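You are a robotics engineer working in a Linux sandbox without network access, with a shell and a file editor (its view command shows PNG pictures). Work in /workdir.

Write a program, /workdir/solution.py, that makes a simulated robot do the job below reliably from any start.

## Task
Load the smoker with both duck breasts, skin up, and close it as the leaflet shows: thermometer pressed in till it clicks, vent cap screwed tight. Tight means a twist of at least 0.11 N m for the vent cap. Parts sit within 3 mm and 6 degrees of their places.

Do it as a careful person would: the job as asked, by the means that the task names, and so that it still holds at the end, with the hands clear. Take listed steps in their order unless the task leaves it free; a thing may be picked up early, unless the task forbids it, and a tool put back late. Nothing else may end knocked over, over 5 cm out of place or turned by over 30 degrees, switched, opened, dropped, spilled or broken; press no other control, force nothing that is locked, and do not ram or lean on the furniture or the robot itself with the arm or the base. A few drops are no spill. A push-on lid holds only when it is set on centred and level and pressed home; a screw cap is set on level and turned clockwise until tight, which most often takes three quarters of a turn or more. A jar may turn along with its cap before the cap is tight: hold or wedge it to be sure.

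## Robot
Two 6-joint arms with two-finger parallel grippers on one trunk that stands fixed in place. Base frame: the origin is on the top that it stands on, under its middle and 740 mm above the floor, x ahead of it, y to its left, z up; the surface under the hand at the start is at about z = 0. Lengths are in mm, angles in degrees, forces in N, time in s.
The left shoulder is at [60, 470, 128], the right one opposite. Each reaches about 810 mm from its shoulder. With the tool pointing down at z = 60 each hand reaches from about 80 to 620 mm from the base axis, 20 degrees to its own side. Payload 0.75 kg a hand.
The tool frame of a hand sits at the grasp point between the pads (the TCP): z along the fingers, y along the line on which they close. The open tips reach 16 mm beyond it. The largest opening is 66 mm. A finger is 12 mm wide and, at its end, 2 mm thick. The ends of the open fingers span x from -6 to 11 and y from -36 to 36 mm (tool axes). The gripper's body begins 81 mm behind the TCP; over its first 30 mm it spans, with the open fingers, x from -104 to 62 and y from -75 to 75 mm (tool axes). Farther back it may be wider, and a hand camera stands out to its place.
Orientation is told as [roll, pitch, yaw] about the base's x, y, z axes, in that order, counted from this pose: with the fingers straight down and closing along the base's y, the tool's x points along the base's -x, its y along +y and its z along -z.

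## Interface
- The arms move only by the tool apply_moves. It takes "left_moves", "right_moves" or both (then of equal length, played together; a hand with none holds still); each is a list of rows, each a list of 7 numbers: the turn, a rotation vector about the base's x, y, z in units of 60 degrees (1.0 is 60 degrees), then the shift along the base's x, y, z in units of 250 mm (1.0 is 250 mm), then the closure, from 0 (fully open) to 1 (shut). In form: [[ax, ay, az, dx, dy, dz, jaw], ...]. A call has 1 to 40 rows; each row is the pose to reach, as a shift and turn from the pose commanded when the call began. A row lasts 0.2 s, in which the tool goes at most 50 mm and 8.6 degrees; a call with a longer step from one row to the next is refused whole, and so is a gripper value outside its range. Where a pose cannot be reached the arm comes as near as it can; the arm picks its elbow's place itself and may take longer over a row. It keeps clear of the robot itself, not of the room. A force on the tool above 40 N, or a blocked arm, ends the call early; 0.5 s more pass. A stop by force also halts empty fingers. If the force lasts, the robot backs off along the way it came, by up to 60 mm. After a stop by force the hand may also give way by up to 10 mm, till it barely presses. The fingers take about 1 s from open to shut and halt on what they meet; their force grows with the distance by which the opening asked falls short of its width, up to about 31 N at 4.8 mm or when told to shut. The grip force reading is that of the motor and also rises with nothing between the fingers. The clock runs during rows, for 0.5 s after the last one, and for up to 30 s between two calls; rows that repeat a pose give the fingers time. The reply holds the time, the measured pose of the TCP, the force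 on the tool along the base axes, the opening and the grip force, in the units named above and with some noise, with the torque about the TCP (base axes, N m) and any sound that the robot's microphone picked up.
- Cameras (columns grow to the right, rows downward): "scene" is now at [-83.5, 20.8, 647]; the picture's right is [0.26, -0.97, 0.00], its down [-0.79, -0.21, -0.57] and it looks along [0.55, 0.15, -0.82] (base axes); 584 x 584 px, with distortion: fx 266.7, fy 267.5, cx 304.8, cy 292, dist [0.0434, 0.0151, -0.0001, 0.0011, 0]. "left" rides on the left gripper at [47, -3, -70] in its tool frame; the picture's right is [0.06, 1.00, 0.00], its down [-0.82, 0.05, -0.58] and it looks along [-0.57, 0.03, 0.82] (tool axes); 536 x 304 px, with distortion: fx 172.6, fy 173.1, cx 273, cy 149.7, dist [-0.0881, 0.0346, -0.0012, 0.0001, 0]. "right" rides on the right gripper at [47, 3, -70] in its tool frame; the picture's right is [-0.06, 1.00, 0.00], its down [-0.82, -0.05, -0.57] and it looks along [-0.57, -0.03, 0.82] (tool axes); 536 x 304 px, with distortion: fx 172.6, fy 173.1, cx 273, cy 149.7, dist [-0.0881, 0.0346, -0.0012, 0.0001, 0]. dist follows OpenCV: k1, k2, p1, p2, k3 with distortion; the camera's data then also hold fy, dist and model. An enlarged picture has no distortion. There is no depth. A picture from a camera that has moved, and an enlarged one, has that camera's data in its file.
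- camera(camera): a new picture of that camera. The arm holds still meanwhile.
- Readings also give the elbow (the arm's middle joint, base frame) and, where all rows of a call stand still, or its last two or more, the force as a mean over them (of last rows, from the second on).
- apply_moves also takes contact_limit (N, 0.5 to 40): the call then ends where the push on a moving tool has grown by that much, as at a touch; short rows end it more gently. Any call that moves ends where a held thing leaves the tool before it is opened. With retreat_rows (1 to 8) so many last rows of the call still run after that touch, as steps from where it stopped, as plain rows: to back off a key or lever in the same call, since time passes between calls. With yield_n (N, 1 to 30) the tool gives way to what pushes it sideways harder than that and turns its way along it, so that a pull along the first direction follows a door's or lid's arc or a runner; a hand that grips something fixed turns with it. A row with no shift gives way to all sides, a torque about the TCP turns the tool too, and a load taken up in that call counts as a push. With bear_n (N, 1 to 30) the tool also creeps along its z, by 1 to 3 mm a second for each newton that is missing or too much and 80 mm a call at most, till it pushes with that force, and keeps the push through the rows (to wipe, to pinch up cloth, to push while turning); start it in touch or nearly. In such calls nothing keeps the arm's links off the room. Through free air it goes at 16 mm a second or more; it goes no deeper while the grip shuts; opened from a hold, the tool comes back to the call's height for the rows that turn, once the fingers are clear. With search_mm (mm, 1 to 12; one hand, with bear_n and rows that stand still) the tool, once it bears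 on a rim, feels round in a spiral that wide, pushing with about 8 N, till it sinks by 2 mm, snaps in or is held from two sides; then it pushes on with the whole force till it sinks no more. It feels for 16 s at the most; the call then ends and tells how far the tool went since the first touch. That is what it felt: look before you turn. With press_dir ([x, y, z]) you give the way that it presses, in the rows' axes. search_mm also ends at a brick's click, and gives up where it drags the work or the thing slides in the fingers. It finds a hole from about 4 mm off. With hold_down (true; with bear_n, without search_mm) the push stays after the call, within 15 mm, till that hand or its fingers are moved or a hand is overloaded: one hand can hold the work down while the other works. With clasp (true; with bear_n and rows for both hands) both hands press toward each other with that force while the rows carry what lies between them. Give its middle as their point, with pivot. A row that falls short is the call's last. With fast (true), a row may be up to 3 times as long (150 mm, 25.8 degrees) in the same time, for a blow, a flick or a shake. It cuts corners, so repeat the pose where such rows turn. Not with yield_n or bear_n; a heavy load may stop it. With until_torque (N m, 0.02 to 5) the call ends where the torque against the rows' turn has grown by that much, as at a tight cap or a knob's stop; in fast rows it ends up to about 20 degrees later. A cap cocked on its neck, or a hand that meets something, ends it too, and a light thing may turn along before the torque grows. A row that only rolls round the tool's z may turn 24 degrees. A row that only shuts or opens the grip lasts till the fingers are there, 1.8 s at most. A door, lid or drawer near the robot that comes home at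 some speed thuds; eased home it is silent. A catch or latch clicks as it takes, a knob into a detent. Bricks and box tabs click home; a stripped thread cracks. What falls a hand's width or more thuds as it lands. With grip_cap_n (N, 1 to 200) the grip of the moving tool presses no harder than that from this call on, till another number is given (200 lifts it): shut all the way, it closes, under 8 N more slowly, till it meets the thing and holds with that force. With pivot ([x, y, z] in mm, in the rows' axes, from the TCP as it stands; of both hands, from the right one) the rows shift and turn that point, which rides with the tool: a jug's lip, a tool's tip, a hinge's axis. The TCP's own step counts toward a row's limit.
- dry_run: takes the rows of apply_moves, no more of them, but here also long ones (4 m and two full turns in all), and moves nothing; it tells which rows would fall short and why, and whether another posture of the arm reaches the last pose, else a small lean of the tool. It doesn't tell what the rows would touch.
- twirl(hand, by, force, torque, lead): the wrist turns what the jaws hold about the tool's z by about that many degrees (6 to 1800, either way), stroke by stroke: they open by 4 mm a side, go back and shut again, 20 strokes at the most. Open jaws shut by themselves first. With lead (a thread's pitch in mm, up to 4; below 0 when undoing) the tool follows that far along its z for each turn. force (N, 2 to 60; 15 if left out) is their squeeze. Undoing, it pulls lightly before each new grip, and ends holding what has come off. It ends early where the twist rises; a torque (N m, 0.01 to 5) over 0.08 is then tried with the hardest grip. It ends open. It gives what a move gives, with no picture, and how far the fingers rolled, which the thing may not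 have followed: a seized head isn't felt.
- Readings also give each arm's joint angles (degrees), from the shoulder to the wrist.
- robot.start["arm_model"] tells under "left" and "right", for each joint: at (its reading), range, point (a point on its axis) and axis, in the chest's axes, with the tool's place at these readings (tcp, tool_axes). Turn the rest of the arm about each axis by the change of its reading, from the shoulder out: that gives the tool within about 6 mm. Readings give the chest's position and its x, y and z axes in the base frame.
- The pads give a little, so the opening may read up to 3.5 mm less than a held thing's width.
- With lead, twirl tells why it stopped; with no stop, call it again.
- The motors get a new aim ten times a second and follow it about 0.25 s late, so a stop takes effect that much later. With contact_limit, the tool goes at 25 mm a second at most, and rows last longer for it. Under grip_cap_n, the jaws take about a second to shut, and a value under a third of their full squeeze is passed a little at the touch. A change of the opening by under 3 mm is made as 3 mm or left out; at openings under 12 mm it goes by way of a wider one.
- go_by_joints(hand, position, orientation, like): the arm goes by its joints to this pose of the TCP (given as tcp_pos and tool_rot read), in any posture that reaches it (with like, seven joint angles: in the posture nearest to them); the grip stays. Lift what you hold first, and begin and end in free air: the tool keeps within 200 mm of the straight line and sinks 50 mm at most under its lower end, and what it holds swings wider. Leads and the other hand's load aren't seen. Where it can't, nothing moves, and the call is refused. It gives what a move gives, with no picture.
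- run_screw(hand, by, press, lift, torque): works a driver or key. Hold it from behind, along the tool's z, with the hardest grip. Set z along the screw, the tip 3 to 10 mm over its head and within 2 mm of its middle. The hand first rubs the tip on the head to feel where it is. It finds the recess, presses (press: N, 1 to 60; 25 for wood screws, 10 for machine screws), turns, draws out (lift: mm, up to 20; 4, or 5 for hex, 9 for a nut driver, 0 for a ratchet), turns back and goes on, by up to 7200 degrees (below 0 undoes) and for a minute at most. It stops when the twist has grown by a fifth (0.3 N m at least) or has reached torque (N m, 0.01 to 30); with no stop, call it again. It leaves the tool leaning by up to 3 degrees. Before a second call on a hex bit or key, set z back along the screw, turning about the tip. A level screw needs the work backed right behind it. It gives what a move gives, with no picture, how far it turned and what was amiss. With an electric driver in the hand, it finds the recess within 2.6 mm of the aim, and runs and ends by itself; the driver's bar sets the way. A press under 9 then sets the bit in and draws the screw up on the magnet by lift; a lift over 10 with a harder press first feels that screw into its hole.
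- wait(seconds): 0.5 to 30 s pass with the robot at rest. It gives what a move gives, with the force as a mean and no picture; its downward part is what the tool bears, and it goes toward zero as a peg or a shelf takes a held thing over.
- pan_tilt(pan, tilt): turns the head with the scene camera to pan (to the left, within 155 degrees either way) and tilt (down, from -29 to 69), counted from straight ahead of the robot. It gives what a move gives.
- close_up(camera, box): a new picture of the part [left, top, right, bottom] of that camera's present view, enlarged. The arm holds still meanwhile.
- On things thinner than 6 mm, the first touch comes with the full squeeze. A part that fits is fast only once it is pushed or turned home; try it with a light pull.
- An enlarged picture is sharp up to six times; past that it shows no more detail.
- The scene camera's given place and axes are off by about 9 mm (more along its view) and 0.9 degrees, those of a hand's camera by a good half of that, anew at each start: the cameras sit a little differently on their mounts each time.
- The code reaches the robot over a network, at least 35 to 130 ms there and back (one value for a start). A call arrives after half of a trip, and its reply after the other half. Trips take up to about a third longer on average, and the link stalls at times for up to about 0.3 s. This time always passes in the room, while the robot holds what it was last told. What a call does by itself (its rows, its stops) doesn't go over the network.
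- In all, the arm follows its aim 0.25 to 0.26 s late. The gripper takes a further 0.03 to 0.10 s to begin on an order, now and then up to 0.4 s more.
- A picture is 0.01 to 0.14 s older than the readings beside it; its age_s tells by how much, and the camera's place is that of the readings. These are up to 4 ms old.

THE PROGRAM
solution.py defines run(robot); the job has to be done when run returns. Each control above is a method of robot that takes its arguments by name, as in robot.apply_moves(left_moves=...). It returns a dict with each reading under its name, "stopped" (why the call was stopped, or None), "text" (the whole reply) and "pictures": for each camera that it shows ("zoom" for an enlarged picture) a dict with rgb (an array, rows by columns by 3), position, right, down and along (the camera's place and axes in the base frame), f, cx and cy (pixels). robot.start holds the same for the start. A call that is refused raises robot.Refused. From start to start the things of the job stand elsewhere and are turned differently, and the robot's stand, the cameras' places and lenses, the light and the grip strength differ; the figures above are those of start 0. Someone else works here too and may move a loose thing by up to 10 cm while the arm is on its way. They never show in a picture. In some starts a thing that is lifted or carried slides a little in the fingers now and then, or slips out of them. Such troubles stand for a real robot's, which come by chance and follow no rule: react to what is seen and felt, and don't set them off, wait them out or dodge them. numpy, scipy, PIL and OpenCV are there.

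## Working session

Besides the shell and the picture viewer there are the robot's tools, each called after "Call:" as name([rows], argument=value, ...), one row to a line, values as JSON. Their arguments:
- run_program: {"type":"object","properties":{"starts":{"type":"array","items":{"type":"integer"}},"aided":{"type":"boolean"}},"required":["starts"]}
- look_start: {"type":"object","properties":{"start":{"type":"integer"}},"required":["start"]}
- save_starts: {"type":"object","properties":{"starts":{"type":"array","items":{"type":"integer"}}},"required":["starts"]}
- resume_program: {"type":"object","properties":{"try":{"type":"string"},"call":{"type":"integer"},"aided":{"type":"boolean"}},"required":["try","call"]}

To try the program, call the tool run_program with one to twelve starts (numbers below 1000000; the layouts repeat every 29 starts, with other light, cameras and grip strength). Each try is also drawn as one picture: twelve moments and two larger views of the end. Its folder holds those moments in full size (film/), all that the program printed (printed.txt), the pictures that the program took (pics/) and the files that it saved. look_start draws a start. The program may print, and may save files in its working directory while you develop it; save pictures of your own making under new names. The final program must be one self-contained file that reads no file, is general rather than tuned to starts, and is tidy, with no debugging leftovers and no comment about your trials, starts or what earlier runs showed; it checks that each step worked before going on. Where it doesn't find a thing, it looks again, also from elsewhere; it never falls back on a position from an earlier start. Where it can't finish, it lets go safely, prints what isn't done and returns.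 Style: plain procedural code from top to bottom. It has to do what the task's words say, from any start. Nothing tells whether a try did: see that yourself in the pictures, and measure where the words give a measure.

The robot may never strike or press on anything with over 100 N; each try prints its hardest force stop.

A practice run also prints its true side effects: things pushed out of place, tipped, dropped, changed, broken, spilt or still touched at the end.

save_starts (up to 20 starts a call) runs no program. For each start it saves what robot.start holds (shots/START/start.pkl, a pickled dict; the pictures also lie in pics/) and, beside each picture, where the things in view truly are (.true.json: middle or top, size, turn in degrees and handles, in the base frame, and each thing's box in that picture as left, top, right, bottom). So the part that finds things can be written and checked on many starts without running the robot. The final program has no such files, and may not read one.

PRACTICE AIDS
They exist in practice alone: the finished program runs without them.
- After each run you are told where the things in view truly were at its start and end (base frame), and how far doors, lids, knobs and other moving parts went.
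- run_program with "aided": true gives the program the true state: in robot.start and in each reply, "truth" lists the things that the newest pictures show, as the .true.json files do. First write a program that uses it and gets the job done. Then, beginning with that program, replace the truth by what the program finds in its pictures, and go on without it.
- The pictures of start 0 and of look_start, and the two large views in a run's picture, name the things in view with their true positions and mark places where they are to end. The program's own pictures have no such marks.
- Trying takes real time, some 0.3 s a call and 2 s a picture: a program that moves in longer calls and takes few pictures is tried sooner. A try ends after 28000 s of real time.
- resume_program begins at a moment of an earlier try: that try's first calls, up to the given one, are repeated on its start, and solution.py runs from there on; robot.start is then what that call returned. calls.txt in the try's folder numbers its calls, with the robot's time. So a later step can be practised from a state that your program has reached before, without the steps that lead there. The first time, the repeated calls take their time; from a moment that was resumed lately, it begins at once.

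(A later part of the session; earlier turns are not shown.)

```bash
cd /workdir/dev; cat src/40_fit.py src/45_find.py
```

```text
# ---------------------------------------------------------------- fitting edges to pictures

FAR = 1e4


def project(picture, points):
    return points[..., :2] / np.maximum(points[..., 2:], 1) * picture['f'] + [picture['cx'], picture['cy']]


def gradients(picture):
    if 'gradients' not in picture:
        image = cv2.GaussianBlur(np.log(picture['rgb'].astype(np.float32) + 20), (0, 0), 0.9)
        picture['gradients'] = cv2.Sobel(image, -1, 1, 0, scale=1 / 8), cv2.Sobel(image, -1, 0, 1, scale=1 / 8)
    return picture['gradients']


def robot_mask(picture, camera, covers=()):
    """For each pixel, from which depth on the robot or these clouds of points fill it."""
    mask, lumps = np.full(picture['rgb'].shape[:2], FAR, np.float32), list(covers)
    view = inv(where(camera + ' camera'))
    for hand in HANDS:
        tool = where(hand)
        width = state['reply'][hand + '_width']
        lumps += [carry(tool, finger) for finger in fingers(width) + fingers(width, CARRIAGE)]
        if hand != camera:
            elbow, wrist, _ = links(hand, state['q'][hand])
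            bones = SHOULDER[hand] * [1, 1, 0], SHOULDER[hand], elbow[:3, 3], wrist[:3, 3], carry(tool, np.array([0, 0, -130]))
            lumps += [carry(tool, corners(solid)) for solid in GRIPPER]
            lumps += [np.vstack([a + BALL * r, b + BALL * r]) for a, b, r in zip(bones, bones[1:], (70, 45, 48, 48))]
    for points in sorted((carry(view, lump) for lump in lumps), key=lambda points: -points[:, 2].min()):
        ahead = points[points[:, 2] > 5]
        if len(ahead) > 2:
            cv2.fillConvexPoly(mask, cv2.convexHull(np.clip(project(picture, ahead), -2e4, 2e4).astype(np.int32)), points[:, 2].min())
    return cv2.erode(mask, np.ones((7, 7), np.uint8))


def edge_candidates(picture, pixels, normals, reach):
    """The strongest edges across each sample: their offsets in pixels and their weights."""
    steps = np.arange(-reach - 1, reach + 2)
    tangents = normals[:, ::-1] * [1, -1]
    gx = gy = 0
    for side in (-2, 0, 2):
        grid = ((pixels + side * tangents)[:, None] + steps[:, None] * normals[:, None]).astype(np.float32)
        gx, gy = (g + cv2.remap(image, grid, None, cv2.INTER_LINEAR) / 3 for g, image in zip((gx, gy), gradients(picture)))
    across, along = (norm(gx * v[:, :1, None] + gy * v[:, 1:, None], axis=2) / 1.73 for v in (normals, tangents))
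    a, b, c = across[:, :-2], across[:, 1:-1], across[:, 2:]
    strength = np.where((b > a) & (b >= c), np.maximum(b - 2 * along[:, 1:-1], 0), 0)
    offsets = steps[1:-1] + np.clip(0.5 * (a - c) / np.minimum(a - 2 * b + c, -1e-9), -0.5, 0.5)
    best = np.argsort(-strength, 1)[:, :8]
    strength = np.take_along_axis(strength, best, 1)
    return np.take_along_axis(offsets, best, 1), strength ** 2 / (strength ** 2 + 0.015 ** 2)


def guesses(slopes, offsets, weights, blur, start, count=600):
    """Likely pose changes, each grown from a few edges drawn at random."""
    random, rows = state['random'], np.arange(count)
    mean, cover = np.tile(-start, (count, 1)), np.tile(np.eye(6), (count, 1, 1))
    odds = weights.max(1) + 1e-6
    for _ in range(10):
        i = random.choice(len(slopes), count, p=odds / odds.sum())
        gain = np.einsum('hab,hb->ha', cover, slopes[i])
        variance = (gain * slopes[i]).sum(1) + blur ** 2
        miss = offsets[i] - (slopes[i] * mean).sum(1, keepdims=True)
        merit = np.log(weights[i] + 1e-9) - 0.5 * miss ** 2 / variance[:, None] + random.gumbel(size=miss.shape)
        k = merit.argmax(1)
        trust = (merit[rows, k] > -3.5) / variance
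        mean += gain * (miss[rows, k] * trust)[:, None]
        cover -= gain[:, :, None] * gain[:, None] * trust[:, None, None]
    some = slice(None, None, max(1, len(slopes) // 150))
    miss = offsets[some] - (mean @ slopes[some].T)[:, :, None]
    support = (weights[some] * np.exp(-0.5 * (miss / (1.5 * blur)) ** 2)).max(2).sum(1) * some.step
    return list(mean[np.argsort(((mean + start) ** 2).sum(1) - support)[:12]])


def polish(slopes, offsets, weights, blur, start, change):
    rows = np.arange(len(slopes))
    for _ in range(6):
        miss = offsets - (slopes @ change)[:, None]
        match = weights * np.exp(-0.5 * (miss / blur) ** 2)
        k = match.argmax(1)
        support = match[rows, k]
        pull = slopes.T * support / (2 * blur) ** 2
        precision = pull @ slopes + np.eye(6)
        change = change + np.linalg.solve(precision, pull @ miss[rows, k] - change - start)
    return support.sum() - ((change + start) ** 2).sum(), change, support, precision


def samples(picture, edges, solids, screens, T):
    """The edge samples of a thing at T (camera frame) that the picture shows: points, pixels and normals."""
    eye = inv(T)[:3, 3]
    points, along = outline(edges, eye)
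    seen = carry(T, points)
    pixels = project(picture, seen)
    size = np.array(picture['rgb'].shape[1::-1])
    ok = (seen[:, 2] > 20) & (pixels > 3).all(1) & (pixels < size - 4).all(1) & ~hidden(solids, eye, points)
    for other_solids, other in screens:
        ok &= ~hidden(other_solids, inv(other)[:3, 3], carry(inv(other), seen))
    if 'mask' in picture:
        ok[ok] = picture['mask'][pixels[ok, 1].astype(int), pixels[ok, 0].astype(int)] > seen[ok, 2]
    tangents = unit(project(picture, carry(T, points[ok] + 0.2 * along[ok])) - pixels[ok])
    return points[ok], pixels[ok], tangents[:, ::-1] * [-1, 1]


def fit(views, T, root, solids=(), screens=(), rounds=((True, 2.5), (True, 1.6), (False, 1.2), (False, 0.9))):
    """Fit a thing near T to views (picture, edges). Gives its change, that one's precision and each sample's support."""
    total, precision, support = np.zeros(6), np.eye(6), np.zeros(0)
    for wide, blur in rounds:
        now = T @ twist(root @ total)
        found = []
        for picture, edges in views:
            points, pixels, normals = samples(picture, edges, solids, screens, now)
            if len(points) >= 8:
                moved = [project(picture, carry(T @ twist(root @ (total + step)), points)) for step in np.eye(6) * 0.02]
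                slopes = ((np.array(moved) - pixels) * normals).sum(2).T / 0.02
                grain = np.hypot(1, 0.22 * picture['f'] / carry(now, points)[:, 2:])
                reach = int(min(60, 2.5 * norm(slopes, axis=1).mean() * wide + 5 * grain.mean()))
                offsets, weights = edge_candidates(picture, pixels, normals, reach)
                found.append((slopes / grain, offsets / grain, weights))
        if not found:
            return np.zeros(6), np.eye(6), np.zeros(0)
        data = [np.vstack(column) for column in zip(*found)]
        trials = [np.zeros(6)] + (guesses(*data, blur, total) if wide else [])
        _, change, support, precision = max((polish(*data, blur, total, trial) for trial in trials), key=lambda result: result[0])
        total = total + change
    return total, precision, support


def snap(camera, box=None):
    """A new picture without distortion, of the whole view or a part of it."""
    height, width = state['lens'][camera]['rgb'].shape[:2]
    box = np.clip(box if box is not None else [0, 0, width, height], 0, [width, height] * 2)
    picture = dict(state['robot'].close_up(camera=camera, box=[int(v) for v in box])['pictures']['zoom'])
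    if camera == 'scene':
        state['head'] = camera_pose(picture)
    return picture


def snap_around(camera, points, margin):
    """A picture that is enlarged round these points."""
    lens = state['lens'][camera]
    size = np.array(lens['rgb'].shape[1::-1])
    seen = carry(inv(where(camera + ' camera')), (points[:, None] + BALL * margin).reshape(-1, 3))
    pixels = np.clip(project(lens, seen), 0, size)
    low, high = pixels.min(0), pixels.max(0)
    half = size / 2 * np.clip(((high - low) / size).max(), 1 / 6, 1)
    middle = np.clip((low + high) / 2, half, size - half)
    return snap(camera, np.r_[middle - half, middle + half])


def screens_for(name, viewer):
    view = inv(where(viewer))
    return [(SOLIDS[kind_of(other)], view @ where(other)) for other in state['poses'] if other != name]


def measure(picture, camera, name):
    """Fit a part to a picture and believe the result if its edges are there. Gives None if it is out of sight."""
    viewer, kind = camera + ' camera', kind_of(name)
    if 'mask' not in picture:
        picture['mask'] = robot_mask(picture, camera)
    T, slope = relation(viewer, name)
    root = np.linalg.cholesky(slope @ state['cover'] @ slope.T + np.diag(FIT_NOISE ** 2))
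    change, precision, support = fit([(picture, EDGES[kind])], T, root, SOLIDS[kind], screens_for(name, viewer))
    tight = norm(root[:2]) < 2.5
    if len(support) < 10:
        return None
    if support.mean() < (0.35 if norm(change) < 1.3 and tight else 0.42) + 4 / len(support) or norm(change) > 5.5:
        return False if len(support) >= 30 else None
    learn(slope, root, change, precision)
    return True


def look(camera, *names):
    """Look at parts with a camera, and tell for each whether it is about where it was expected."""
    picture = snap_around(camera, np.vstack([carry(where(name), EDGES[kind_of(name)][::4, :3]) for name in names]), 18)
    answers = []
    for name in names:
        seen = measure(picture, camera, name)
        if seen is False:
            cover = state['cover'].copy()
            loosen(name, [4, 0.3, 4, 1, 9, 3] if holder(name) else [5, 5, 0, 0, 0, 3] if name == 'pan' else [5, 5, 3, 3, 3, 4])
            seen = measure(picture, camera, name)
            if not (seen or holder(name)):
                state['cover'] = cover
        answers.append(seen)
    return answers


def measure_fingers(hand, views):
    T, slope = relation(hand + ' camera', hand)
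    root = np.linalg.cholesky(slope @ state['cover'] @ slope.T + np.diag(FIT_NOISE ** 2) / 4)
    change, precision, support = fit(views, T, root, rounds=((True, 4), (True, 2.5), (True, 1.5), (False, 1.2), (False, 0.9)))
    if support.mean() < 0.6:
        return False
    learn(slope, root, change, precision)
    return True


# ---------------------------------------------------------------- finding parts

CELL = 2.0
GRID = np.stack(np.meshgrid(np.arange(-40, 720, CELL), np.arange(-720, 800, CELL), indexing='ij'), -1)
BOARD = 9.0
ROBOT_PARTS = [(True, 0, 0, 50, 50, 0, 700, 0), *[(True, 50, y, r, r, 0, top, 0) for y in (-470, 470) for r, top in ((110, 180), (95, 280))]]
# Per kind: the height and the outline of its rim, the step of the search in yaw, its colour and that one's weight.
RIMS = {'pan': (93, frame(119, 81.5, 0), 3, 'grey', 0.1), 'lid': (10, frame(120, 82.5, 0), 3, 'green', 1.0),
        'tray': (12, frame(112, 74.3, 0), 3, 'grey', 0.1), 'rack': (24, EDGES['rack'][:128], 3, 'grey', 0.0),
        'duck': (14, oval(27.5, 0, 64, b=61, power=2.3), 9, 'light', 0.6), 'cup': (15, oval(26.7, 0), 180, 'grey', 0.1),
        'puck': (19, oval(23.4, 0), 180, 'yellow', 0.6), 'cap': (16, oval(15.8, 0), 180, 'yellow', 0.6),
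        'thermometer': (30, oval(22, 0), 180, 'white', 1.0), 'holder': (34, oval(13, 0), 180, 'light', 0.5)}
# Per kind: a colour, the points of the part that show it, and its weight.
MARKS = {'lid': ('red', oval(6.5, 17, 8, GROMMET), 0.25), 'cup': ('grey', oval(14, 5, 12), 0.25),
         'puck': ('yellow', oval(16, 9.5, 24), 0.45), 'cap': ('yellow', oval(12.5, 10, 16), 0.45),
         'thermometer': ('steel', np.vstack([line((0, 0, 3), (0, 0, 35), 6), oval(14, 45, 12)]), 0.35)}
LEANS = {'cup': 14, 'puck': 18, 'cap': 26}
SMALL = ('duck1', 'duck2', *ROUND)
FALLEN_SLACK = np.array([9.0, 9.0, 12.0, 7.0, 7.0, 4.0])


def survey():
    """Enlarged pictures of the whole table from the head."""
    lens = state['lens']['scene']
    ends = np.array([(x, y, z) for x, z in ((-10, 0), (620, 70)) for y in (-680, 780)])
    pixels = np.clip(project(lens, carry(inv(where('scene camera')), ends)), 0, lens['rgb'].shape[1::-1])
    size = 0.75 * lens['f']
    starts = [np.linspace(low, high - size, int((high - low) / (0.85 * size)) + 1) for low, high in zip(pixels.min(0), pixels.max(0))]
    return [snap('scene', [x, y, x + size, y + size]) for y in starts[1] for x in starts[0]]


def shade(image, colour):
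    """How much of a colour there is in log colours."""
    r, g, b = np.moveaxis(image, -1, 0)
    ramps = {'grey': (0.25 - np.ptp(image, axis=-1)) / 0.15, 'green': (g - np.maximum(r, b) - 0.1) / 0.12,
             'yellow': (np.minimum(r, g) - b - 0.28) / 0.25, 'blue': (b - np.maximum(r, g) - 0.1) / 0.1, 'red': (r - g - 0.3) / 0.3}
    ramps['steel'] = np.minimum(ramps['grey'], (g - 4.3) / 0.4)
    return np.clip(ramps[colour], 0, 1) if colour in ramps else g if colour == 'light' else image.min(-1)


def mosaic(pictures, camera, seen, covers=()):
    """The pictures' log colours at a grid of points (camera frame), and where neither the robot nor the covers are in the way."""
    total, weight = np.zeros(seen.shape, np.float32), np.zeros(seen.shape[:2], np.float32)
    for picture in pictures:
        mask = robot_mask(picture, camera, covers)
        x, y = cv2.split(project(picture, seen).astype(np.float32))
        share = np.clip(np.minimum(np.minimum(x, mask.shape[1] - 1 - x), np.minimum(y, mask.shape[0] - 1 - y)), 0, 40)
        share *= (seen[..., 2] > 40) & (cv2.remap(mask, x, y, cv2.INTER_NEAREST) == FAR)
        image = cv2.remap(np.log(cv2.blur(picture['rgb'], (3, 3)).astype(np.float32) + 20), x, y, cv2.INTER_LINEAR)
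        both = (share > 0) & (weight > 0)
        if both.sum() > 100:
            image += np.median(total[both] / weight[both, None] - image[both], 0)
        total += image * share[..., None]
        weight += share
    return total / np.maximum(weight, 1e-6)[..., None], weight > 0


def plan_view(pictures, camera, z, covers=()):
    """The pictures laid on the level z, and where they show neither the robot, the towel nor the covers."""
    seen = carry(inv(where(camera + ' camera')), np.dstack([GRID, np.full(GRID.shape[:2], z)]))
    image, known = mosaic(pictures, camera, seen, covers)
    towel = cv2.morphologyEx((shade(image, 'blue') > 0.5).astype(np.uint8), cv2.MORPH_OPEN, np.ones((3, 3), np.uint8))
    return image, known & (cv2.morphologyEx(towel, cv2.MORPH_CLOSE, np.ones((9, 9), np.uint8)) == 0)


def edge_field(image, known, former=None):
    """The edges' directions as doubled angles, each as long as its edge is clear. Those of a former image are left out."""
    def slopes_of(layers):
        return cv2.Sobel(layers, -1, 0, 1, scale=1 / 8) + 1j * cv2.Sobel(layers, -1, 1, 0, scale=1 / 8)

    slopes = slopes_of(image)
    field = (slopes ** 2).mean(2) * cv2.erode(known.astype(np.uint8), np.ones((3, 3), np.uint8))
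    if former is not None:
        field *= norm(slopes_of(image - former), axis=2) > 0.55 * norm(slopes, axis=2)
    return (np.dstack([field.real, field.imag]) / (abs(field) + 0.035 ** 2)[..., None]).astype(np.float32)


def peaks(scores, grid, spacing):
    """The five highest scores that are this far apart: (score, place, index)."""
    found = []
    for _ in range(5):
        i = np.unravel_index(scores.argmax(), scores.shape)
        found.append((scores[i], grid[i], i))
        scores[norm(grid - grid[i], axis=2) < spacing] = -9
    return found


def sweep(kind, image, known):
    """The likeliest places of a kind's rim in a plan view: (score, x and y, yaw)."""
    _, rim, yaw_step, colour, emphasis = RIMS[kind]
    hue = shade(image, colour)
    layers = np.dstack([edge_field(image, known), np.where(known, hue, np.median(hue[known]))]).astype(np.float32)
    stride = 2 if yaw_step < 180 else 1
    layers, grid = cv2.GaussianBlur(layers, (0, 0), 0.6 * stride)[::stride, ::stride], GRID[::stride, ::stride]
    half = int((norm(rim[:, :2], axis=1).max() + 16) / CELL / stride)
    layers = cv2.copyMakeBorder(layers, *[half] * 4, cv2.BORDER_REPLICATE)
    best, yaws = np.full(grid.shape[:2], -9.0), np.zeros(grid.shape[:2])
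    for yaw in range(0, 180, yaw_step):
        cells = np.round(carry(turn(z=yaw), rim[:, :3])[:, :2] / CELL / stride).astype(np.int32) + half
        across = -(carry(turn(z=yaw), rim[:, 3:6]) @ [1, 1j, 0]) ** 2
        stencil = np.zeros((2 * half + 1, 2 * half + 1, 3), np.float32)
        np.add.at(stencil, tuple(cells.T), np.c_[across.real, across.imag, 0 * across.real] / len(rim))
        inside = cv2.fillConvexPoly(np.zeros(stencil.shape[:2], np.uint8), cv2.convexHull(cells[:, ::-1].copy()), 1)
        around = cv2.dilate(inside, np.ones((3, 3), np.uint8), iterations=6 // stride) - inside
        depth = cv2.distanceTransform(inside, cv2.DIST_L2, 3)
        stencil[..., 2] = emphasis * (depth / depth.sum() - around / around.sum())
        score = cv2.matchTemplate(layers, stencil, cv2.TM_CCORR)
        best, yaws = np.maximum(best, score), np.where(score > best, yaw, yaws)
    best[distance(ROBOT_PARTS, np.c_[grid.reshape(-1, 2), np.ones(best.size)]).reshape(best.shape) < 5] = -9
    return [(score, place, yaws[i]) for score, place, i in peaks(best, grid, 25)]


def attitudes(kind, yaw):
    """The ways in which a part may lie on a level top, with its rim's middle on the z axis: (pose, that middle's height)."""
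    middle = 44.4 if kind == 'thermometer' else RIMS[kind][0]
    ways = [(turn(z=yaw + flip), middle) for flip in (0, 180)[:1 + (kind == 'lid')]]
    if kind in LEANS:
        ways += [(turn(z=azimuth) @ turn(y=LEANS[kind]), middle) for azimuth in range(0, 360, 72)]
    if kind == 'thermometer':
        ways += [(turn(y=180), 5.3)] + [(turn(z=azimuth) @ turn(y=61), 21.8) for azimuth in range(0, 360, 30)]
    return [(way @ shift(z=-middle), height) for way, height in ways]


def slack(kind):
    """How little is known of a part's pose where it was first seen."""
    lean = {'pan': 0.15, 'lid': 2.5, 'tray': 2, 'rack': 2, 'duck': 4, 'holder': 0.5}.get(kind, 7)
    return np.array([5, 5, 4, lean, lean, 4 * (RIMS[kind][2] < 180) + 0.1])


def off_centre(picture, point):
    """By how many pixels a point (camera frame) lies outside a picture."""
    half = np.array(picture['rgb'].shape[1::-1]) / 2
    return (abs(project(picture, point) - half) - half).max()


def tint(colour, marks, pictures, screens, T):
    """How much of a colour the pictures show at some points of a part at T (camera frame)."""
    picture = min(pictures, key=lambda picture: off_centre(picture, carry(T, marks[:, :3].mean(0))))
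    columns, rows = samples(picture, marks, (), screens, T)[1].round().astype(int).T
    return shade(np.log(picture['rgb'][rows, columns] + 20.0), colour).mean() if len(rows) else 0.35


def flipped(kind, T):
    return T @ shift(*2 * middle_of(kind)) @ turn(y=180)


def best_pose(name, pictures, camera, starts, spread):
    """Fit a part from each of these starts (bonus, pose). Gives the best fit's worth and pose."""
    kind, view, results = kind_of(name), inv(where(camera + ' camera')), [(-np.inf, 0.0, None)]
    screens = screens_for(name, camera + ' camera')
    twins = [centre(other) for other in state['poses'] if other != name and kind_of(other) == kind]
    for picture in pictures:
        picture['mask'] = robot_mask(picture, camera)
    for bonus, T in starts:
        nearest = sorted(pictures, key=lambda picture: off_centre(picture, carry(view @ T, middle_of(kind))))
        change, _, support = fit([(picture, EDGES[kind]) for picture in nearest[:4 if RIMS[kind][2] < 9 else 1]], view @ T, np.diag(spread),
                                 SOLIDS[kind], screens, ((True, 2.2), (True, 1.5), (False, 1.0)))
        worth = (support.sum() - 0.5 * change @ change) / (len(support) + 12) - 0.08 * (T[2, 2] < 0.99)
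        T = T @ twist(spread * change)
        if kind in MARKS:
            worth -= MARKS[kind][2] * max(1 - 1.4 * tint(*MARKS[kind][:2], pictures, screens, view @ T), 0)
        if kind == 'duck' and (tint('red', oval(8, 12, 12, b=35), pictures, screens, view @ T) > 0.55) == (T[2, 2] > 0):
            T = flipped(kind, T)
        if all(norm(along_sight(camera, carry(T, middle_of(kind)), twin[2]) - twin) > 15 for twin in twins):
            results.append((worth + bonus, worth, T))
    return max(results, key=lambda result: result[0])[1:]


def covers_for(names, camera):
    """Clouds of points on these known things, which are not to be mistaken for others."""
    eye = where(camera + ' camera')
    clouds = [carry(where(name), outline(EDGES[kind_of(name)], (inv(where(name)) @ eye)[:3, 3])[0]) for name in names if name in state['poses']]
    fixtures = [state['fixtures'][name] for name in names if name in state['fixtures']]
    return clouds + [carry(T, np.vstack([corners(solid) for solid in solids])) for solids, T in fixtures]


def along_sight(camera, point, z):
    """The point at the height z that a camera sees in line with this one."""
    eye = where(camera + ' camera')[:3, 3]
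    return eye + (point - eye) * (z - eye[2]) / (point[2] - eye[2])


def detect(name, pictures, camera, covered, level=BOARD / 2, middle=(0, 0), radius=2000):
    """The worth and the pose of the best match for a part that stands on a level top, in pictures from one place."""
    kind = kind_of(name)
    z = RIMS[kind][0] + level
    image, known = plan_view(pictures, camera, z, covers_for([other for other in covered if other != name], camera))
    known &= norm(GRID - middle[:2], axis=2) < radius
    places = sweep(kind, image, known) if known.sum() > 200 else []
    starts = [(0.3 * score, shift(*along_sight(camera, np.r_[place, z], level + height)) @ way)
              for score, place, yaw in places if score > 0.6 * places[0][0] for way, height in attitudes(kind, yaw)]
    return best_pose(name, pictures, camera, starts, slack(kind) + [0, 0, 0, 1, 1, 0])


def facing(direction):
    """The least turn that takes the z axis to this direction."""
    x, y, z = direction
    return turn(*unit(np.array([-y, x, 0])) * np.degrees(np.arctan2(np.hypot(x, y), z)))


def tumbles(kind):
    """All the turns that a part may have after a fall."""
    step, steepest = (20, 90 if kind == 'puck' else 180) if kind in ROUND else (11, 45)
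    leans = [turn(tilt * np.cos(azimuth), tilt * np.sin(azimuth)) for tilt in range(0, steepest + 1, step)
             for azimuth in np.linspace(0, 2 * np.pi, int(360 * np.sin(np.radians(tilt)) / step) + 1, endpoint=False)]
    return [lean @ turn(z=yaw) for lean in leans for yaw in np.arange(0, 180, 180 if kind in ROUND else 650 / size_of(kind))]


def hunt(name, pictures, camera, point, radius, former=None):
    """The worth and the pose of the best match for a part that fell near a point, however it lies."""
    kind, eye = kind_of(name), where(camera + ' camera')
    ray, cell = carry(inv(eye), point), 1 + size_of(kind) / 45
    view, half = eye @ facing(ray), int((radius + size_of(kind)) / cell)
    steps = np.arange(-2 * half, 2 * half + 1) * cell / 2
    seen = carry(facing(ray), np.dstack([*np.meshgrid(steps, steps), np.full((len(steps), len(steps)), norm(ray))]))
    covers = covers_for([other for other in SMALL if other != name and other not in state['fitted']], camera)
    field = edge_field(*mosaic(pictures, camera, seen, covers), former and mosaic(former, camera, seen)[0])
    field = cv2.GaussianBlur(field, (0, 0), 1.3)[::2, ::2]
    lens, matches = dict(rgb=field, f=norm(ray) / cell, cx=half, cy=half), []
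    for way, level in itertools.product(tumbles(kind), (0, 32, 64, 96) if off_pan(point) < radius else (0, 32)):
        way = way @ shift(*-middle_of(kind))
        height = level + BOARD / 2 - carry(way, EDGES[kind][:, :3])[:, 2].min()
        T = inv(view) @ shift(*along_sight(camera, point, height)) @ way
        _, pixels, normals = samples(lens, EDGES[kind][::1 + len(EDGES[kind]) // 200], SOLIDS[kind], (), T)
        if len(pixels) > 10 and height < 150:
            cells, across = np.round(pixels).astype(int), (normals @ [1j, 1]) ** 2
            corner = cells.min(0)
            stencil = np.zeros((*np.ptp(cells, axis=0)[::-1] + 1, 2), np.float32)
            np.add.at(stencil, tuple((cells - corner).T[::-1]), np.c_[across.real, across.imag])
            _, score, _, place = cv2.minMaxLoc(cv2.matchTemplate(field, stencil, cv2.TM_CCORR))
            T = view @ facing(np.r_[place - corner, lens['f']]) @ T
            middle = carry(T, middle_of(kind))
            matches.append((score / (len(pixels) + 20), shift(*along_sight(camera, middle, height) - middle) @ T))
    starts = []
    for score, T in sorted(matches, key=lambda match: -match[0]):
        if len(starts) < 12 and all(sum(apart(T, other)) > 25 for _, other in starts):
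            starts.append((score, T))
    starts += [(score, T @ turn(z=180)) for score, T in starts if kind == 'lid']
    return best_pose(name, pictures, camera, starts, FALLEN_SLACK)


def changed_places(pictures, former):
    """The places at which the table differs most from the former pictures."""
    (image, known), (old, was_known) = (plan_view(views, 'scene', 20) for views in (pictures, former))
    known = cv2.erode((known & was_known & (GRID[..., 0] < 620)).astype(np.uint8), np.ones((15, 15), np.uint8))
    change = (image - old) * known[..., None]
    change = norm(cv2.blur(change, (3, 3)) - cv2.blur(np.clip(change, -0.12, 0.12), (101, 101)), axis=2) * known
    return [np.r_[place, 20] for share, place, _ in peaks(cv2.blur(np.float32(change > 0.22), (13, 13)), GRID, 55) if share > 0.3]


def map_table(pictures):
    """Note where the table is seen and where it is bare, and the leaflet, which leans back from its foot."""
    image, known = plan_view(pictures, 'scene', 0)
    warmth = cv2.blur(image[..., 0] - image[..., 1], (3, 3))
    state['seen'], state['bare'] = known, known & (warmth > 0.5 * np.median(warmth[known & (GRID[..., 0] < 200)]))
    image, known = plan_view(pictures, 'scene', 0, covers_for(['pan'], 'scene'))
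    white, far = shade(image, 'white') * (shade(image, 'grey') > 0), known & (GRID[..., 0] > 580)
    _, labels = cv2.connectedComponents((known & (white > np.percentile(white[far], 90) - 0.25)).astype(np.uint8))
    cells = GRID[labels == np.bincount(labels[far & (labels > 0)]).argmax()]
    foot = np.percentile(cells[:, 0], 1)
    ends = np.percentile(cells[cells[:, 0] < foot + 40, 1], [0, 100])
    steps = [block(45, max(np.ptp(ends) / 2, 210) + 5, z, z + 92, x=40 + z / 3) for z in (0, 92, 184)]
    state['fixtures']['leaflet'] = steps, shift(foot, ends.mean())
```

```bash
cd /workdir/dev; cat src/50_move.py src/60_plan.py
```

```text
# ---------------------------------------------------------------- moving
# A joint rests short of its command by its sag and, against its last motion, by its friction.

STIFFNESS = np.array([60.0, 165.0, 420.0, 40.0, 115.0, 10.0])
SAG = np.array([0, -1.08, -0.42, -0.5, -0.25, 0])
FRICTION = np.array([0.2, 0.56, 0.48, 0.2, 0.28, 0.22])
SMALLEST_STEP = np.array([0.05, 0.06, 0.06, 0.1, 0.1, 0.1])


def anchor(hand, T):
    """Go to a pose nearby by the joints, after which the commanded pose is known exactly."""
    R = T @ DOWN
    angles = np.degrees([np.arctan2(R[2, 1], R[2, 2]), np.arcsin(-R[2, 0]), np.arctan2(R[1, 0], R[0, 0])])
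    note_reply(state['robot'].go_by_joints(hand=hand, position=T[:3, 3].tolist(), orientation=angles.tolist(),
                                           like=state['reply'][hand + '_joint angles']))
    state['drive'][hand].update(command=joints(hand, T), sense=np.zeros(6), bias=np.zeros(6))


def note_reply(reply):
    state['reply'] = reply
    state['heard'] += [sound for sound in ('click', 'snap', 'crack') if sound in reply['text'].partition('heard:')[2].partition('\n')[0]]
    for hand in HANDS:
        note_joints(hand, joints(hand, read_pose(reply, hand)))


def levers(hand, q, point=(0, 0, 0)):
    """How a point of the tool moves with each joint, in m per radian."""
    points = [carry(links(hand, q + change)[2], np.array(point, float)) for change in np.eye(7, 6, -1) * 0.1]
    return (np.array(points[1:]) - points[0]) / 1000 / np.radians(0.1)


def give(hand, q, force, point=(0, 0, 0)):
    """By how much the command has to lead the joints for the tool to push with this force."""
    return np.degrees(levers(hand, q, point) @ force / STIFFNESS)


def lag(hand, q, sense):
    elbow, wrist, tool = links(hand, q)
    outward = np.array([np.cos(np.radians(q[0])), np.sin(np.radians(q[0])), 0]) / 300
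    e, w, t = ((T[:3, 3] - SHOULDER[hand]) @ outward for T in (elbow, wrist, tool))
    weight = np.cross(tool[:3, 2], [0, 0, -1])
    loads = np.array([0, 0.425 * e + 0.4 * w + 0.225 * t, 0.67 * w + 0.375 * t - 1.04 * e, weight @ wrist[:3, 2], weight @ wrist[:3, 1], 0])
    drive = state['drive'][hand]
    rest = SAG * loads + sense * (FRICTION + [0, 0.48, 0, 0, 0, 0] * abs(loads)) * drive['rub'] + drive['bias']
    return rest + (give(hand, q, [0, 0, drive['weight']]) if drive['weight'] else 0)


def send(hand, aims, step=40.0, **options):
    """Command these joint angles in turn, in rows of at most so many mm. Tells whether all rows were played.

    A stretched arm goes slowly, since its motors' torques read as large forces.
    """
    drive, rows = state['drive'][hand], []
    for a, b in zip([drive['command']] + aims, aims):
        pace = max((min(a[2], b[2]) - ELBOW_BEND) ** 2 / 450, 0.8)
        for count in itertools.count(int(abs(b - a)[1:3].max() / pace) + 1):
            between = [a + (b - a) * i / count for i in range(count + 1)]
            tools = [links(hand, q)[2] for q in between]
            if all((np.array(apart(A, B)) <= [step, 8.2]).all() for A, B in zip(tools, tools[1:])):
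                break
        rows += between[1:]
    while rows:
        origin, moves = links(hand, drive['command'])[2], []
        while rows and len(moves) < 40 and apart(origin, links(hand, rows[0])[2])[1] < 160:
            drive['command'] = rows.pop(0)
            T = links(hand, drive['command'])[2]
            moves.append(np.r_[untwist(T @ inv(origin))[3:] / 60, (T - origin)[:3, 3] / 250, drive['jaw']].tolist())
        note_reply(state['robot'].apply_moves(**{hand + '_moves': moves}, **options))
        if state['reply']['stopped']:
            drive.update(command=state['q'][hand].copy(), sense=np.zeros(6), bias=np.zeros(6))
            drive['emptied'] |= 'left the tool' in state['reply']['stopped']
            return False
        if 'out of reach' in state['reply']['text']:
            drive['command'] = state['q'][hand] + lag(hand, state['q'][hand], drive['sense'])
            return False
    return True


def reading_for(hand, T):
    """The joint readings at which the tool is truly at T."""
    q = joints(hand, shift(*-state['errors'][SLOT[hand]][17:]) @ T)
    return q - joint_errors(hand, q, state['errors'])


def move(hand, path, step=40.0, free=True, **options):
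    """Take the tool through these true poses. In free air the joints' lag is learnt on the way."""
    drive, begun = state['drive'][hand], state['q'][hand]
    aims, last, aim, sense = [], begun, drive['command'], drive['sense']
    drive['bias'] *= np.exp(-abs(reading_for(hand, path[-1]) - begun).max() / 60)
    for T in path:
        q = reading_for(hand, T)
        going = abs(q - last) > SMALLEST_STEP
        turning = going & (np.sign(q - last) != sense)
        sense = np.where(going, np.sign(q - last), sense)
        lead = lag(hand, q, sense)
        if len(path) > 1 and not aims and turning.any():
            aims.append(np.where(turning, last + lead, aim))
        aim, last = np.where(going, q + lead, aim), np.where(going, q, last)
        aims.append(aim)
    drive['sense'] = sense
    done = send(hand, aims, step, **options)
    if done and free:
        miss = np.clip(last - state['q'][hand], -0.5, 0.5) * (last != begun)
        drive['bias'] = np.clip(drive['bias'] + 0.35 * miss, -0.8, 0.8)
        drive['rub'] = np.clip(drive['rub'] + 0.06 * miss * sense / FRICTION, 0.7, 1.4)
    return done


def straight(A, B, spacing=12.0):
    """Poses along the straight way from A to B."""
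    change = untwist(inv(A) @ B)
    count = int(max(norm(change[:3]) / spacing, norm(change[3:]) / 6)) + 1
    return [A @ twist(change * i / count) for i in range(1, count + 1)]


def glide(hand, T, **options):
    return move(hand, straight(where(hand), T), **options)


def align(hand, T, near, level=0.8, point=(0, 0, 0)):
    """Bring a point of the tool (tool frame) to its place at the pose T, sparing the coarse wrist joints."""
    point = np.array(point, float)
    for _ in range(7):
        now = where(hand)
        miss = carry(T, point) - carry(now, point)
        turned = apart(now, T)[1] > level
        if not turned and norm(miss * [1, 1, 0.5]) < near:
            return True
        q = joints(hand, now)
        q[:3] += np.degrees(np.linalg.solve(levers(hand, q, point)[:3].T, miss / 1000))
        if not glide(hand, T if turned or norm(miss) > 5 else links(hand, q)[2]):
            return False
    return norm((carry(T, point) - carry(where(hand), point)) * [1, 1, 0.5]) < 2 * near


def set_jaw(hand, width, **options):
    drive = state['drive'][hand]
    drive['jaw'] = float(np.clip(1 - width / 66, 0, 1))
    send(hand, [drive['command']] * 2, **options)
    return state['reply'][hand + '_width']


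# ---------------------------------------------------------------- planning

BULK = {**SOLIDS, 'rack': [block(3, 22, 46, 56), block(101.5, 65.5, 0, 25.5)]}
# Per kind: the height of the fingertips on the part, its width there and the squeeze.
GRIPS = {'cup': (7.5, 56, 20), 'puck': (11.2, 46.8, 20), 'tray': (6, 17.8, 200), 'rack': (36, 11.4, 200), 'duck': (5, 53, 6),
         'lid': (14, 37, 200), 'cap': (4, 31.6, 20), 'thermometer': (37, 44, 200)}
GRIPS_FROM_BELOW = {'cup': (10, 56, 20), 'duck': (17, 53, 6), 'cap': (11, 31.6, 20), 'thermometer': (24, 4.9, 200)}
WEIGHTS = {'cup': 0.8, 'puck': 0.2, 'tray': 4, 'rack': 2, 'duck': 2, 'lid': 4, 'cap': 0.3, 'thermometer': 0.5}
SEATS = {'cup': ('pan', 0, 4), 'puck': ('pan', 0, 9.2), 'tray': ('pan', 0, 30.4), 'rack': ('pan', 0, 33.8), 'duck': ('pan', 50, 62),
         'lid': ('pan', 0, 87.5), 'cap': ('lid', VENT, 15.5), 'thermometer': ('lid', GROMMET, -15.5)}
LIES_ON = {'rack': 'tray', 'duck': 'rack'}
# A breast's outline is skewed against its length.
DUCK_SKEW = 1.8


def gripper_cloud(width):
    """Points on the gripper, each with the room that it needs."""
    points = []
    for solid in GRIPPER:
        ends = corners(solid)
        points += [line(a, b, int(norm(a - b) / 14) + 1)[:, :3] for a, b in itertools.combinations(ends, 2) if (a != b).sum() == 1] + [ends]
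    for finger in fingers(width):
        points += [line(finger[i], finger[j], 7)[:, :3] for i, j in ((2, 4), (3, 5), (4, 6), (5, 7), (0, 8), (1, 9), (6, 10))] + [finger]
    points = np.vstack(points)
    return np.c_[points, np.interp(points[:, 2], [-80, -30, 8], [7, 3, 0])]


def clearance(hand, cloud, poses, ignored=(), extra=()):
    """The room that a cloud of points on a hand has to spare at each of these poses."""
    points = np.vstack([carry(T, cloud[:, :3]) for T in poses])
    least = np.minimum(points[:, 2], distance(ROBOT_PARTS, points))
    things = [(BULK[kind_of(name)], where(name)) for name in state['poses'] if name not in ignored]
    for other in HANDS:
        if other != hand and load_of(other):
            jaws = [block(12, 6, -60, 16, y=side * (state['reply'][other + '_width'] / 2 + 6)) for side in (1, -1)]
            things.append((GRIPPER + jaws, where(other)))
    for solids, T in [*things, *state['fixtures'].values(), *extra]:
        least = np.minimum(least, distance(solids, carry(inv(T), points)))
    return (least.reshape(len(poses), -1) - cloud[:, 3]).min(1)


def strain(hand, T, weight=0.0, reserve=3):
    """A cost for the arm's posture at T under a load; endless where it can't be taken with this much in reserve."""
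    span = norm(wrist_of(hand, T))
    if not 170 < span < 600 - 2 * reserve:
        return np.inf
    q = joints(hand, T) - state['errors'][SLOT[hand][:6]]
    spare = np.minimum(q - [-143, -103, 12, -123, 9, -169], [143, 70, 175, 123, 125, 169] - q)
    stretch = max(span - 560, 0) / 18
    overload = max(norm((T[:3, 3] - SHOULDER[hand])[:2]) - 740 + 42 * weight, 0) / 8 if weight > 1 else 0
    return np.inf if spare.min() < reserve else (np.maximum(18 - spare, 0) ** 2).sum() / 100 + stretch ** 2 + overload ** 2 + abs(q[5]) / 200


def grasp_pose(kind, azimuth, lean, roll=0.0, slide=0.0, from_below=False):
    """The tool's pose in the part's frame. The rack's round handle goes deep between the pads."""
    T = turn(z=azimuth) @ turn(x=roll) @ turn(y=lean) @ DOWN @ shift(0 if kind == 'cap' else -2, 0, -1 if kind == 'rack' else -10)
    tips = -GRIPS_FROM_BELOW[kind][0] if from_below else GRIPS[kind][0]
    height = tips + 15.3 if kind == 'rack' else tips + 0.3 * abs(roll) - carry(T, FINGER[:2])[:, 2].min()
    return turn(x=180 * from_below) @ shift(0, slide, height) @ T


def grasps(kind, from_below=False, awkward=False):
    """The ways to take a part, each with a cost. Awkward ones are from the side or off the middle."""
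    azimuths = (-90, 90) if kind in ('duck', 'rack') else range(0, 360, 15)
    steepest = 88 if awkward and kind in ROUND else 48
    rolls = range(-30, 31, 10) if kind == 'rack' else (0, -8, 8) if awkward and kind == 'duck' else (0,)
    slides = range(-28, 29, 14) if awkward and kind == 'duck' else (0,)
    best_slide = 14 * (from_below and kind == 'duck')
    return [(grasp_pose(kind, azimuth, lean, roll, slide, from_below), (np.hypot(lean, roll) / 18) ** 2 + (abs(slide) - best_slide) ** 2 / 40)
            for azimuth, lean, roll, slide in itertools.product(azimuths, range(-steepest, steepest + 1, 8), rolls, slides)]


def tipped(kind, grasp):
    """A part's pose against its resting one, where the hand is too slanted to lay it flat and lets it tip over."""
    excess = tilt_of(grasp @ DOWN) - 45
    if kind not in LEANS or not 5 < excess < 60:
        return np.eye(4)
    T = turn(*excess * unit(np.cross([0, 0, 1], grasp[:3, 2])))
    return shift(z=-carry(T, EDGES[kind][:, :3])[:, 2].min()) @ T


def is_from_below(kind, grasp):
    return kind in GRIPS_FROM_BELOW and grasp[2, 2] > 0.3


def grip_of(name, grasp):
    """The width of a part in a grasp, the squeeze, and how far the jaws open to take it and to leave it."""
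    kind = kind_of(name)
    _, width, squeeze = (GRIPS_FROM_BELOW if is_from_below(kind, grasp) else GRIPS)[kind]
    if kind == 'duck':
        return width, squeeze, 66 if holder(name) or off_pan(where(name)[:3, 3]) > 0 else 61, 57.5
    return width, squeeze, min(width + 24, 66), width + 10


def seats(name, share=0.5):
    """The poses, in the frame of the part that carries it, at which a part is in its place.

    The rack and the breasts follow the part that they lie on by this share of its offset.
    """
    kind, base = kind_of(name), np.eye(4)
    _, x, z = SEATS[kind]
    sides, skew = [x], 0
    if kind == 'duck':
        taken = [(inv(where('pan')) @ where(other))[0, 3] for other in state['fitted'] if kind_of(other) == 'duck' and other != name]
        sides, skew = [side for side in (x, -x) if all(side * other < 0 for other in taken)], DUCK_SKEW
    if LIES_ON.get(kind) in state['fitted']:
        T = inv(where('pan')) @ where(LIES_ON[kind])
        base = shift(*share * T[:2, 3]) @ turn(z=share * ((yaw_of(T) + 90) % 180 - 90))
    return [base @ shift(side, 0, z) @ turn(z=yaw + skew) for side in sides for yaw in range(0, 360, 15 if kind in ROUND else 180)]


def off_pan(points):
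    """How far the nearest of some points is from the pan, as seen from above."""
    return distance([block(120, 82.5, -1e4, 1e4)], carry(inv(where('pan')), np.atleast_2d(points))).min()


def pan_wall(T):
    """The pan's thin wall, filled in on the side on which the tool at T is not."""
    return [block(147, 110, 0, 92.8, 29.6) if off_pan(T[:3, 3]) < 0 else block(119.8, 82.3, 0, 92.8)], where('pan')


def hover_height(name, T):
    """How far a part has to be lifted from the pose T to pass over the pan."""
    top, least = {'cap': (112, 30), 'thermometer': (112, 50)}.get(name, (94, 30))
    points = np.vstack([carry(T, EDGES[kind_of(name)][::4, :3]), T[:3, 3]])
    lowest = points[:, 2].min()
    return max(top + 8 - lowest, 20) if off_pan(points) < 3 and lowest < top + 50 else least


def blame(hand, T):
    """A cost for a pose of a hand that is like one at which it has failed."""
    return sum(6 for other, pose in state['failures'] if other == hand and (np.array(apart(pose, T)) < [25, 20]).all())


def best_way(name, source, hands, choices, targets, known, may_tip=False):
    """The cheapest free way (cost, hand, grasp, target's number) to put a part at one of the targets.

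    The part is taken at the pose source; without one it is in the hand already. What was worked out is kept in known.
    """
    kind, ways, held = kind_of(name), [], source is None
    lift, hovers = 0 if held else hover_height(name, source), [hover_height(name, target) for target, _ in targets]
    for hand, (grasp, effort) in itertools.product(hands, choices):
        if not held:
            T = source @ grasp
            effort += max(strain(hand, pose, WEIGHTS[kind]) for pose in (T, shift(z=lift) @ T, T @ shift(z=-45)))
            effort += (tilt_of(T @ DOWN) / 30) ** 2 + blame(hand, T)
        release = tipped(kind, grasp) @ grasp if may_tip else grasp
        for number, (target, extra) in enumerate(targets if effort < np.inf else ()):
            T = target @ release
            key = hand, (np.round(T, 1) + 0.0).tobytes()
            if key not in known:
                known[key] = max(strain(hand, shift(z=z) @ T, WEIGHTS[kind], 0 if held else 3) for z in (0, hovers[number])) + blame(hand, T)
            if known[key] + extra < np.inf:
                ways.append((effort + known[key] + extra, hand, grasp, number, T))
    wide, narrow = (gripper_cloud(width) for width in grip_of(name, choices[0][0])[2:])
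    for cost, hand, grasp, number, T in sorted(ways, key=lambda way: way[0]):
        checks = [(narrow, [shift(z=z) @ T for z in (0, 15, 30, 50)], [])]
        if not held:
            T = source @ grasp
            checks.insert(0, (wide, [T @ shift(z=-z) for z in (0, 20, 45)] + [shift(z=30) @ T], [(BULK[kind], source)]))
        for cloud, poses, extra in checks:
            key = hand, (np.round(poses[0], 1) + 0.0).tobytes(), len(extra)
            if key not in known:
                known[key] = clearance(hand, cloud, poses, [name], extra + [pan_wall(poses[0])]).min()
            if known[key] < (-2 if held else -0.5) - 0.6 * min(state['setbacks'], 5):
                break
        else:
            return cost, hand, grasp, number
    return np.inf, None, None, None


def seat_targets(name):
    """The part's seats in the base frame. The lid's cost what its cap and its thermometer will."""
    targets = []
    for seat in seats(name):
        T, cost = where(SEATS[kind_of(name)][0]) @ seat, 0
        if name == 'lid':
            cost = min(strain(hand, T @ shift(VENT, 0, 30) @ turn(z=azimuth) @ DOWN) for hand in HANDS for azimuth in range(0, 360, 90))
            cost += carry(T, np.array([VENT, 0, 0]))[0] / 200
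        targets.append((T, cost))
    return targets


def cells_of(points):
    return tuple(np.clip((points[:, :2] - GRID[0, 0]) / CELL, 0, np.array(GRID.shape[:2]) - 1).astype(int).T)


def resting_places(name, inverted):
    """Free places on the table, those between the hands first: for each, the poses in which a part can lie there."""
    kind = kind_of(name)
    lying = shift(z=21.8) @ turn(y=61) @ shift(z=-44.4) if kind == 'thermometer' else np.eye(4)
    lying = shift(z=max(solid[6] for solid in SOLIDS[kind])) @ turn(x=180) if inverted else lying
    yaws = (0,) if kind in ('cup', 'puck', 'cap') else range(0, 360 if kind in ('lid', 'thermometer') else 180, 30)
    body = carry(lying, EDGES[kind][::5, :3])
    body[:, :2] += unit(body[:, :2]) * (abs(EDGES[kind][:, 6]).max() + 10)
    for x, y in sorted(itertools.product(range(110, 500, 30), range(-420, 421, 30)), key=lambda place: 0.6 * place[0] + abs(place[1])):
        poses = []
        for T in (shift(x, y) @ turn(z=yaw) for yaw in yaws):
            points = carry(T, body)
            bare = state['bare'][cells_of(points)].mean() > 0.95
            if bare or (kind in ('lid', 'tray', 'rack') and state['seen'][cells_of(points)].all()):
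                if clearance(holder(name), np.c_[points[:, :2], np.full((len(points), 2), [14.1, 0])], [np.eye(4)], [name]) > 14:
                    poses.append(shift(z=0 if bare else BOARD) @ T @ lying)
        if poses:
            yield poses


def meeting_places():
    """Poses in the air at which a hand offers a part's top to the other."""
    for x, z in ((260, 260), (300, 310), (220, 220)):
        yield [shift(x, 0, z) @ turn(z=azimuth) @ turn(y=tilt) for azimuth in (-90, 90) for tilt in (80, 95)]


def plan(name, aside=False, taker=None):
    """The next leg of a part's way: (hand, grasp, goal, pose). The goal is its 'seat', the 'table' or the other 'hand'."""
    kind, targets, held, known = kind_of(name), seat_targets(name), holder(name) and not taker, {}
    inverted = is_from_below(kind, state['poses'][name]) if held else kind in GRIPS_FROM_BELOW and tilt_of(where(name)) > 125
    meeting = inverted and not aside
    source, hands = (None, [holder(name)]) if held else (where(name), [taker] if taker else HANDS)
    choices = [(inv(state['poses'][name]), 0)] if held else grasps(kind, inverted, state['setbacks'] > 0)
    cost, hand, grasp, number = (np.inf,) * 4 if inverted or aside else best_way(name, source, hands, choices, targets, known)
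    best = cost, (hand, grasp, 'seat', seats(name)[number]) if cost < np.inf else None
    for count, poses in enumerate(meeting_places() if meeting else resting_places(name, inverted)):
        if best[0] < 12 + 4 * count or count > 40:
            break
        stops = []
        for T in poses:
            takers = [HANDS[int(T[1, 2] < 0)]] if meeting else HANDS
            onward = min(best_way(name, T, takers, grasps(kind), targets, known)[0], 50 if aside or meeting else np.inf)
            stops += [(shift(z=drop) @ T @ turn(z=spin), onward + 6 + drop) for spin in range(0, 360, 15 if kind in ROUND else 360)
                      for drop in (0, 6)[:1 + bool(held and aside)] if onward < np.inf]
        cost, hand, grasp, number = best_way(name, source, hands, choices, stops, known, may_tip=True)
        if cost < best[0]:
            best = cost, (hand, grasp, 'hand' if meeting else 'table', stops[number][0] @ tipped(kind, grasp))
    return best[1]


def within_reach(hand, T, span=596.0):
    """T, drawn toward the shoulder as far as the arm needs it."""
    wrist = wrist_of(hand, T)
    radius = norm(wrist[:2])
    allowed = np.clip(radius, 120, np.sqrt(max(span ** 2 - wrist[2] ** 2, 120 ** 2)))
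    return shift(*wrist[:2] * (allowed / radius - 1)) @ T


def travel(hand, goal):
    """Take the tool, with what it holds, to a pose in free air by a way that touches nothing."""
    start, goal, held = where(hand), within_reach(hand, goal), load_of(hand)
    cloud = gripper_cloud(state['reply'][hand + '_width'])[::2]
    for name in held:
        points = carry(inv(start) @ where(name), EDGES[kind_of(name)][::3, :3])
        cloud = np.vstack([cloud, np.c_[points, np.zeros(len(points))]])
    at_ends, routes = clearance(hand, cloud, [start, goal], held), []
    for height, bow in itertools.product((0, 130, 160, 190, 230, 290), (0, 0.5, 1)):
        A, B = (within_reach(hand, shift(z=max(height - T[2, 3], 0)) @ T, max(norm(wrist_of(hand, T)), 565)) for T in (start, goal))
        qa, qb = joints(hand, A), joints(hand, B)
        count = int(max(apart(A, B)[0] / 32, abs(qb - qa).max() / 6)) + 2
        route = straight(start, A, 25) if apart(start, A)[0] > 1 else []
        for s in np.arange(1, count + 1) / count:
            s = s - np.sin(2 * np.pi * s) / 16
            T = links(hand, qa + (qb - qa) * s)[2]
            T[:3, 3] = (A + (B - A) * s)[:3, 3]
            T[0, 3] += bow * np.sin(np.pi * s) * (320 - T[0, 3])
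            route.append(within_reach(hand, T, max(norm(wrist_of(hand, A)), norm(wrist_of(hand, B)), 565)))
        route += straight(B, goal, 25) if apart(B, goal)[0] > 1 else []
        needed = [min(15, *(at_ends - 2 + [0.15 * apart(T, end)[0] for end in (start, goal)])) for T in route]
        routes.append((np.maximum(needed - clearance(hand, cloud, route, held), 0).sum(), route))
        if routes[-1][0] == 0:
            break
    return move(hand, min(routes, key=lambda entry: entry[0])[1], step=48)


def park(hand):
    """Send an empty hand to its waiting place."""
    if not load_of(hand) and apart(where(hand), WAITING[hand])[0] > 50:
        travel(hand, WAITING[hand])
        anchor(hand, WAITING[hand])


def make_room(hand):
    park(HANDS[hand == 'left'])
```

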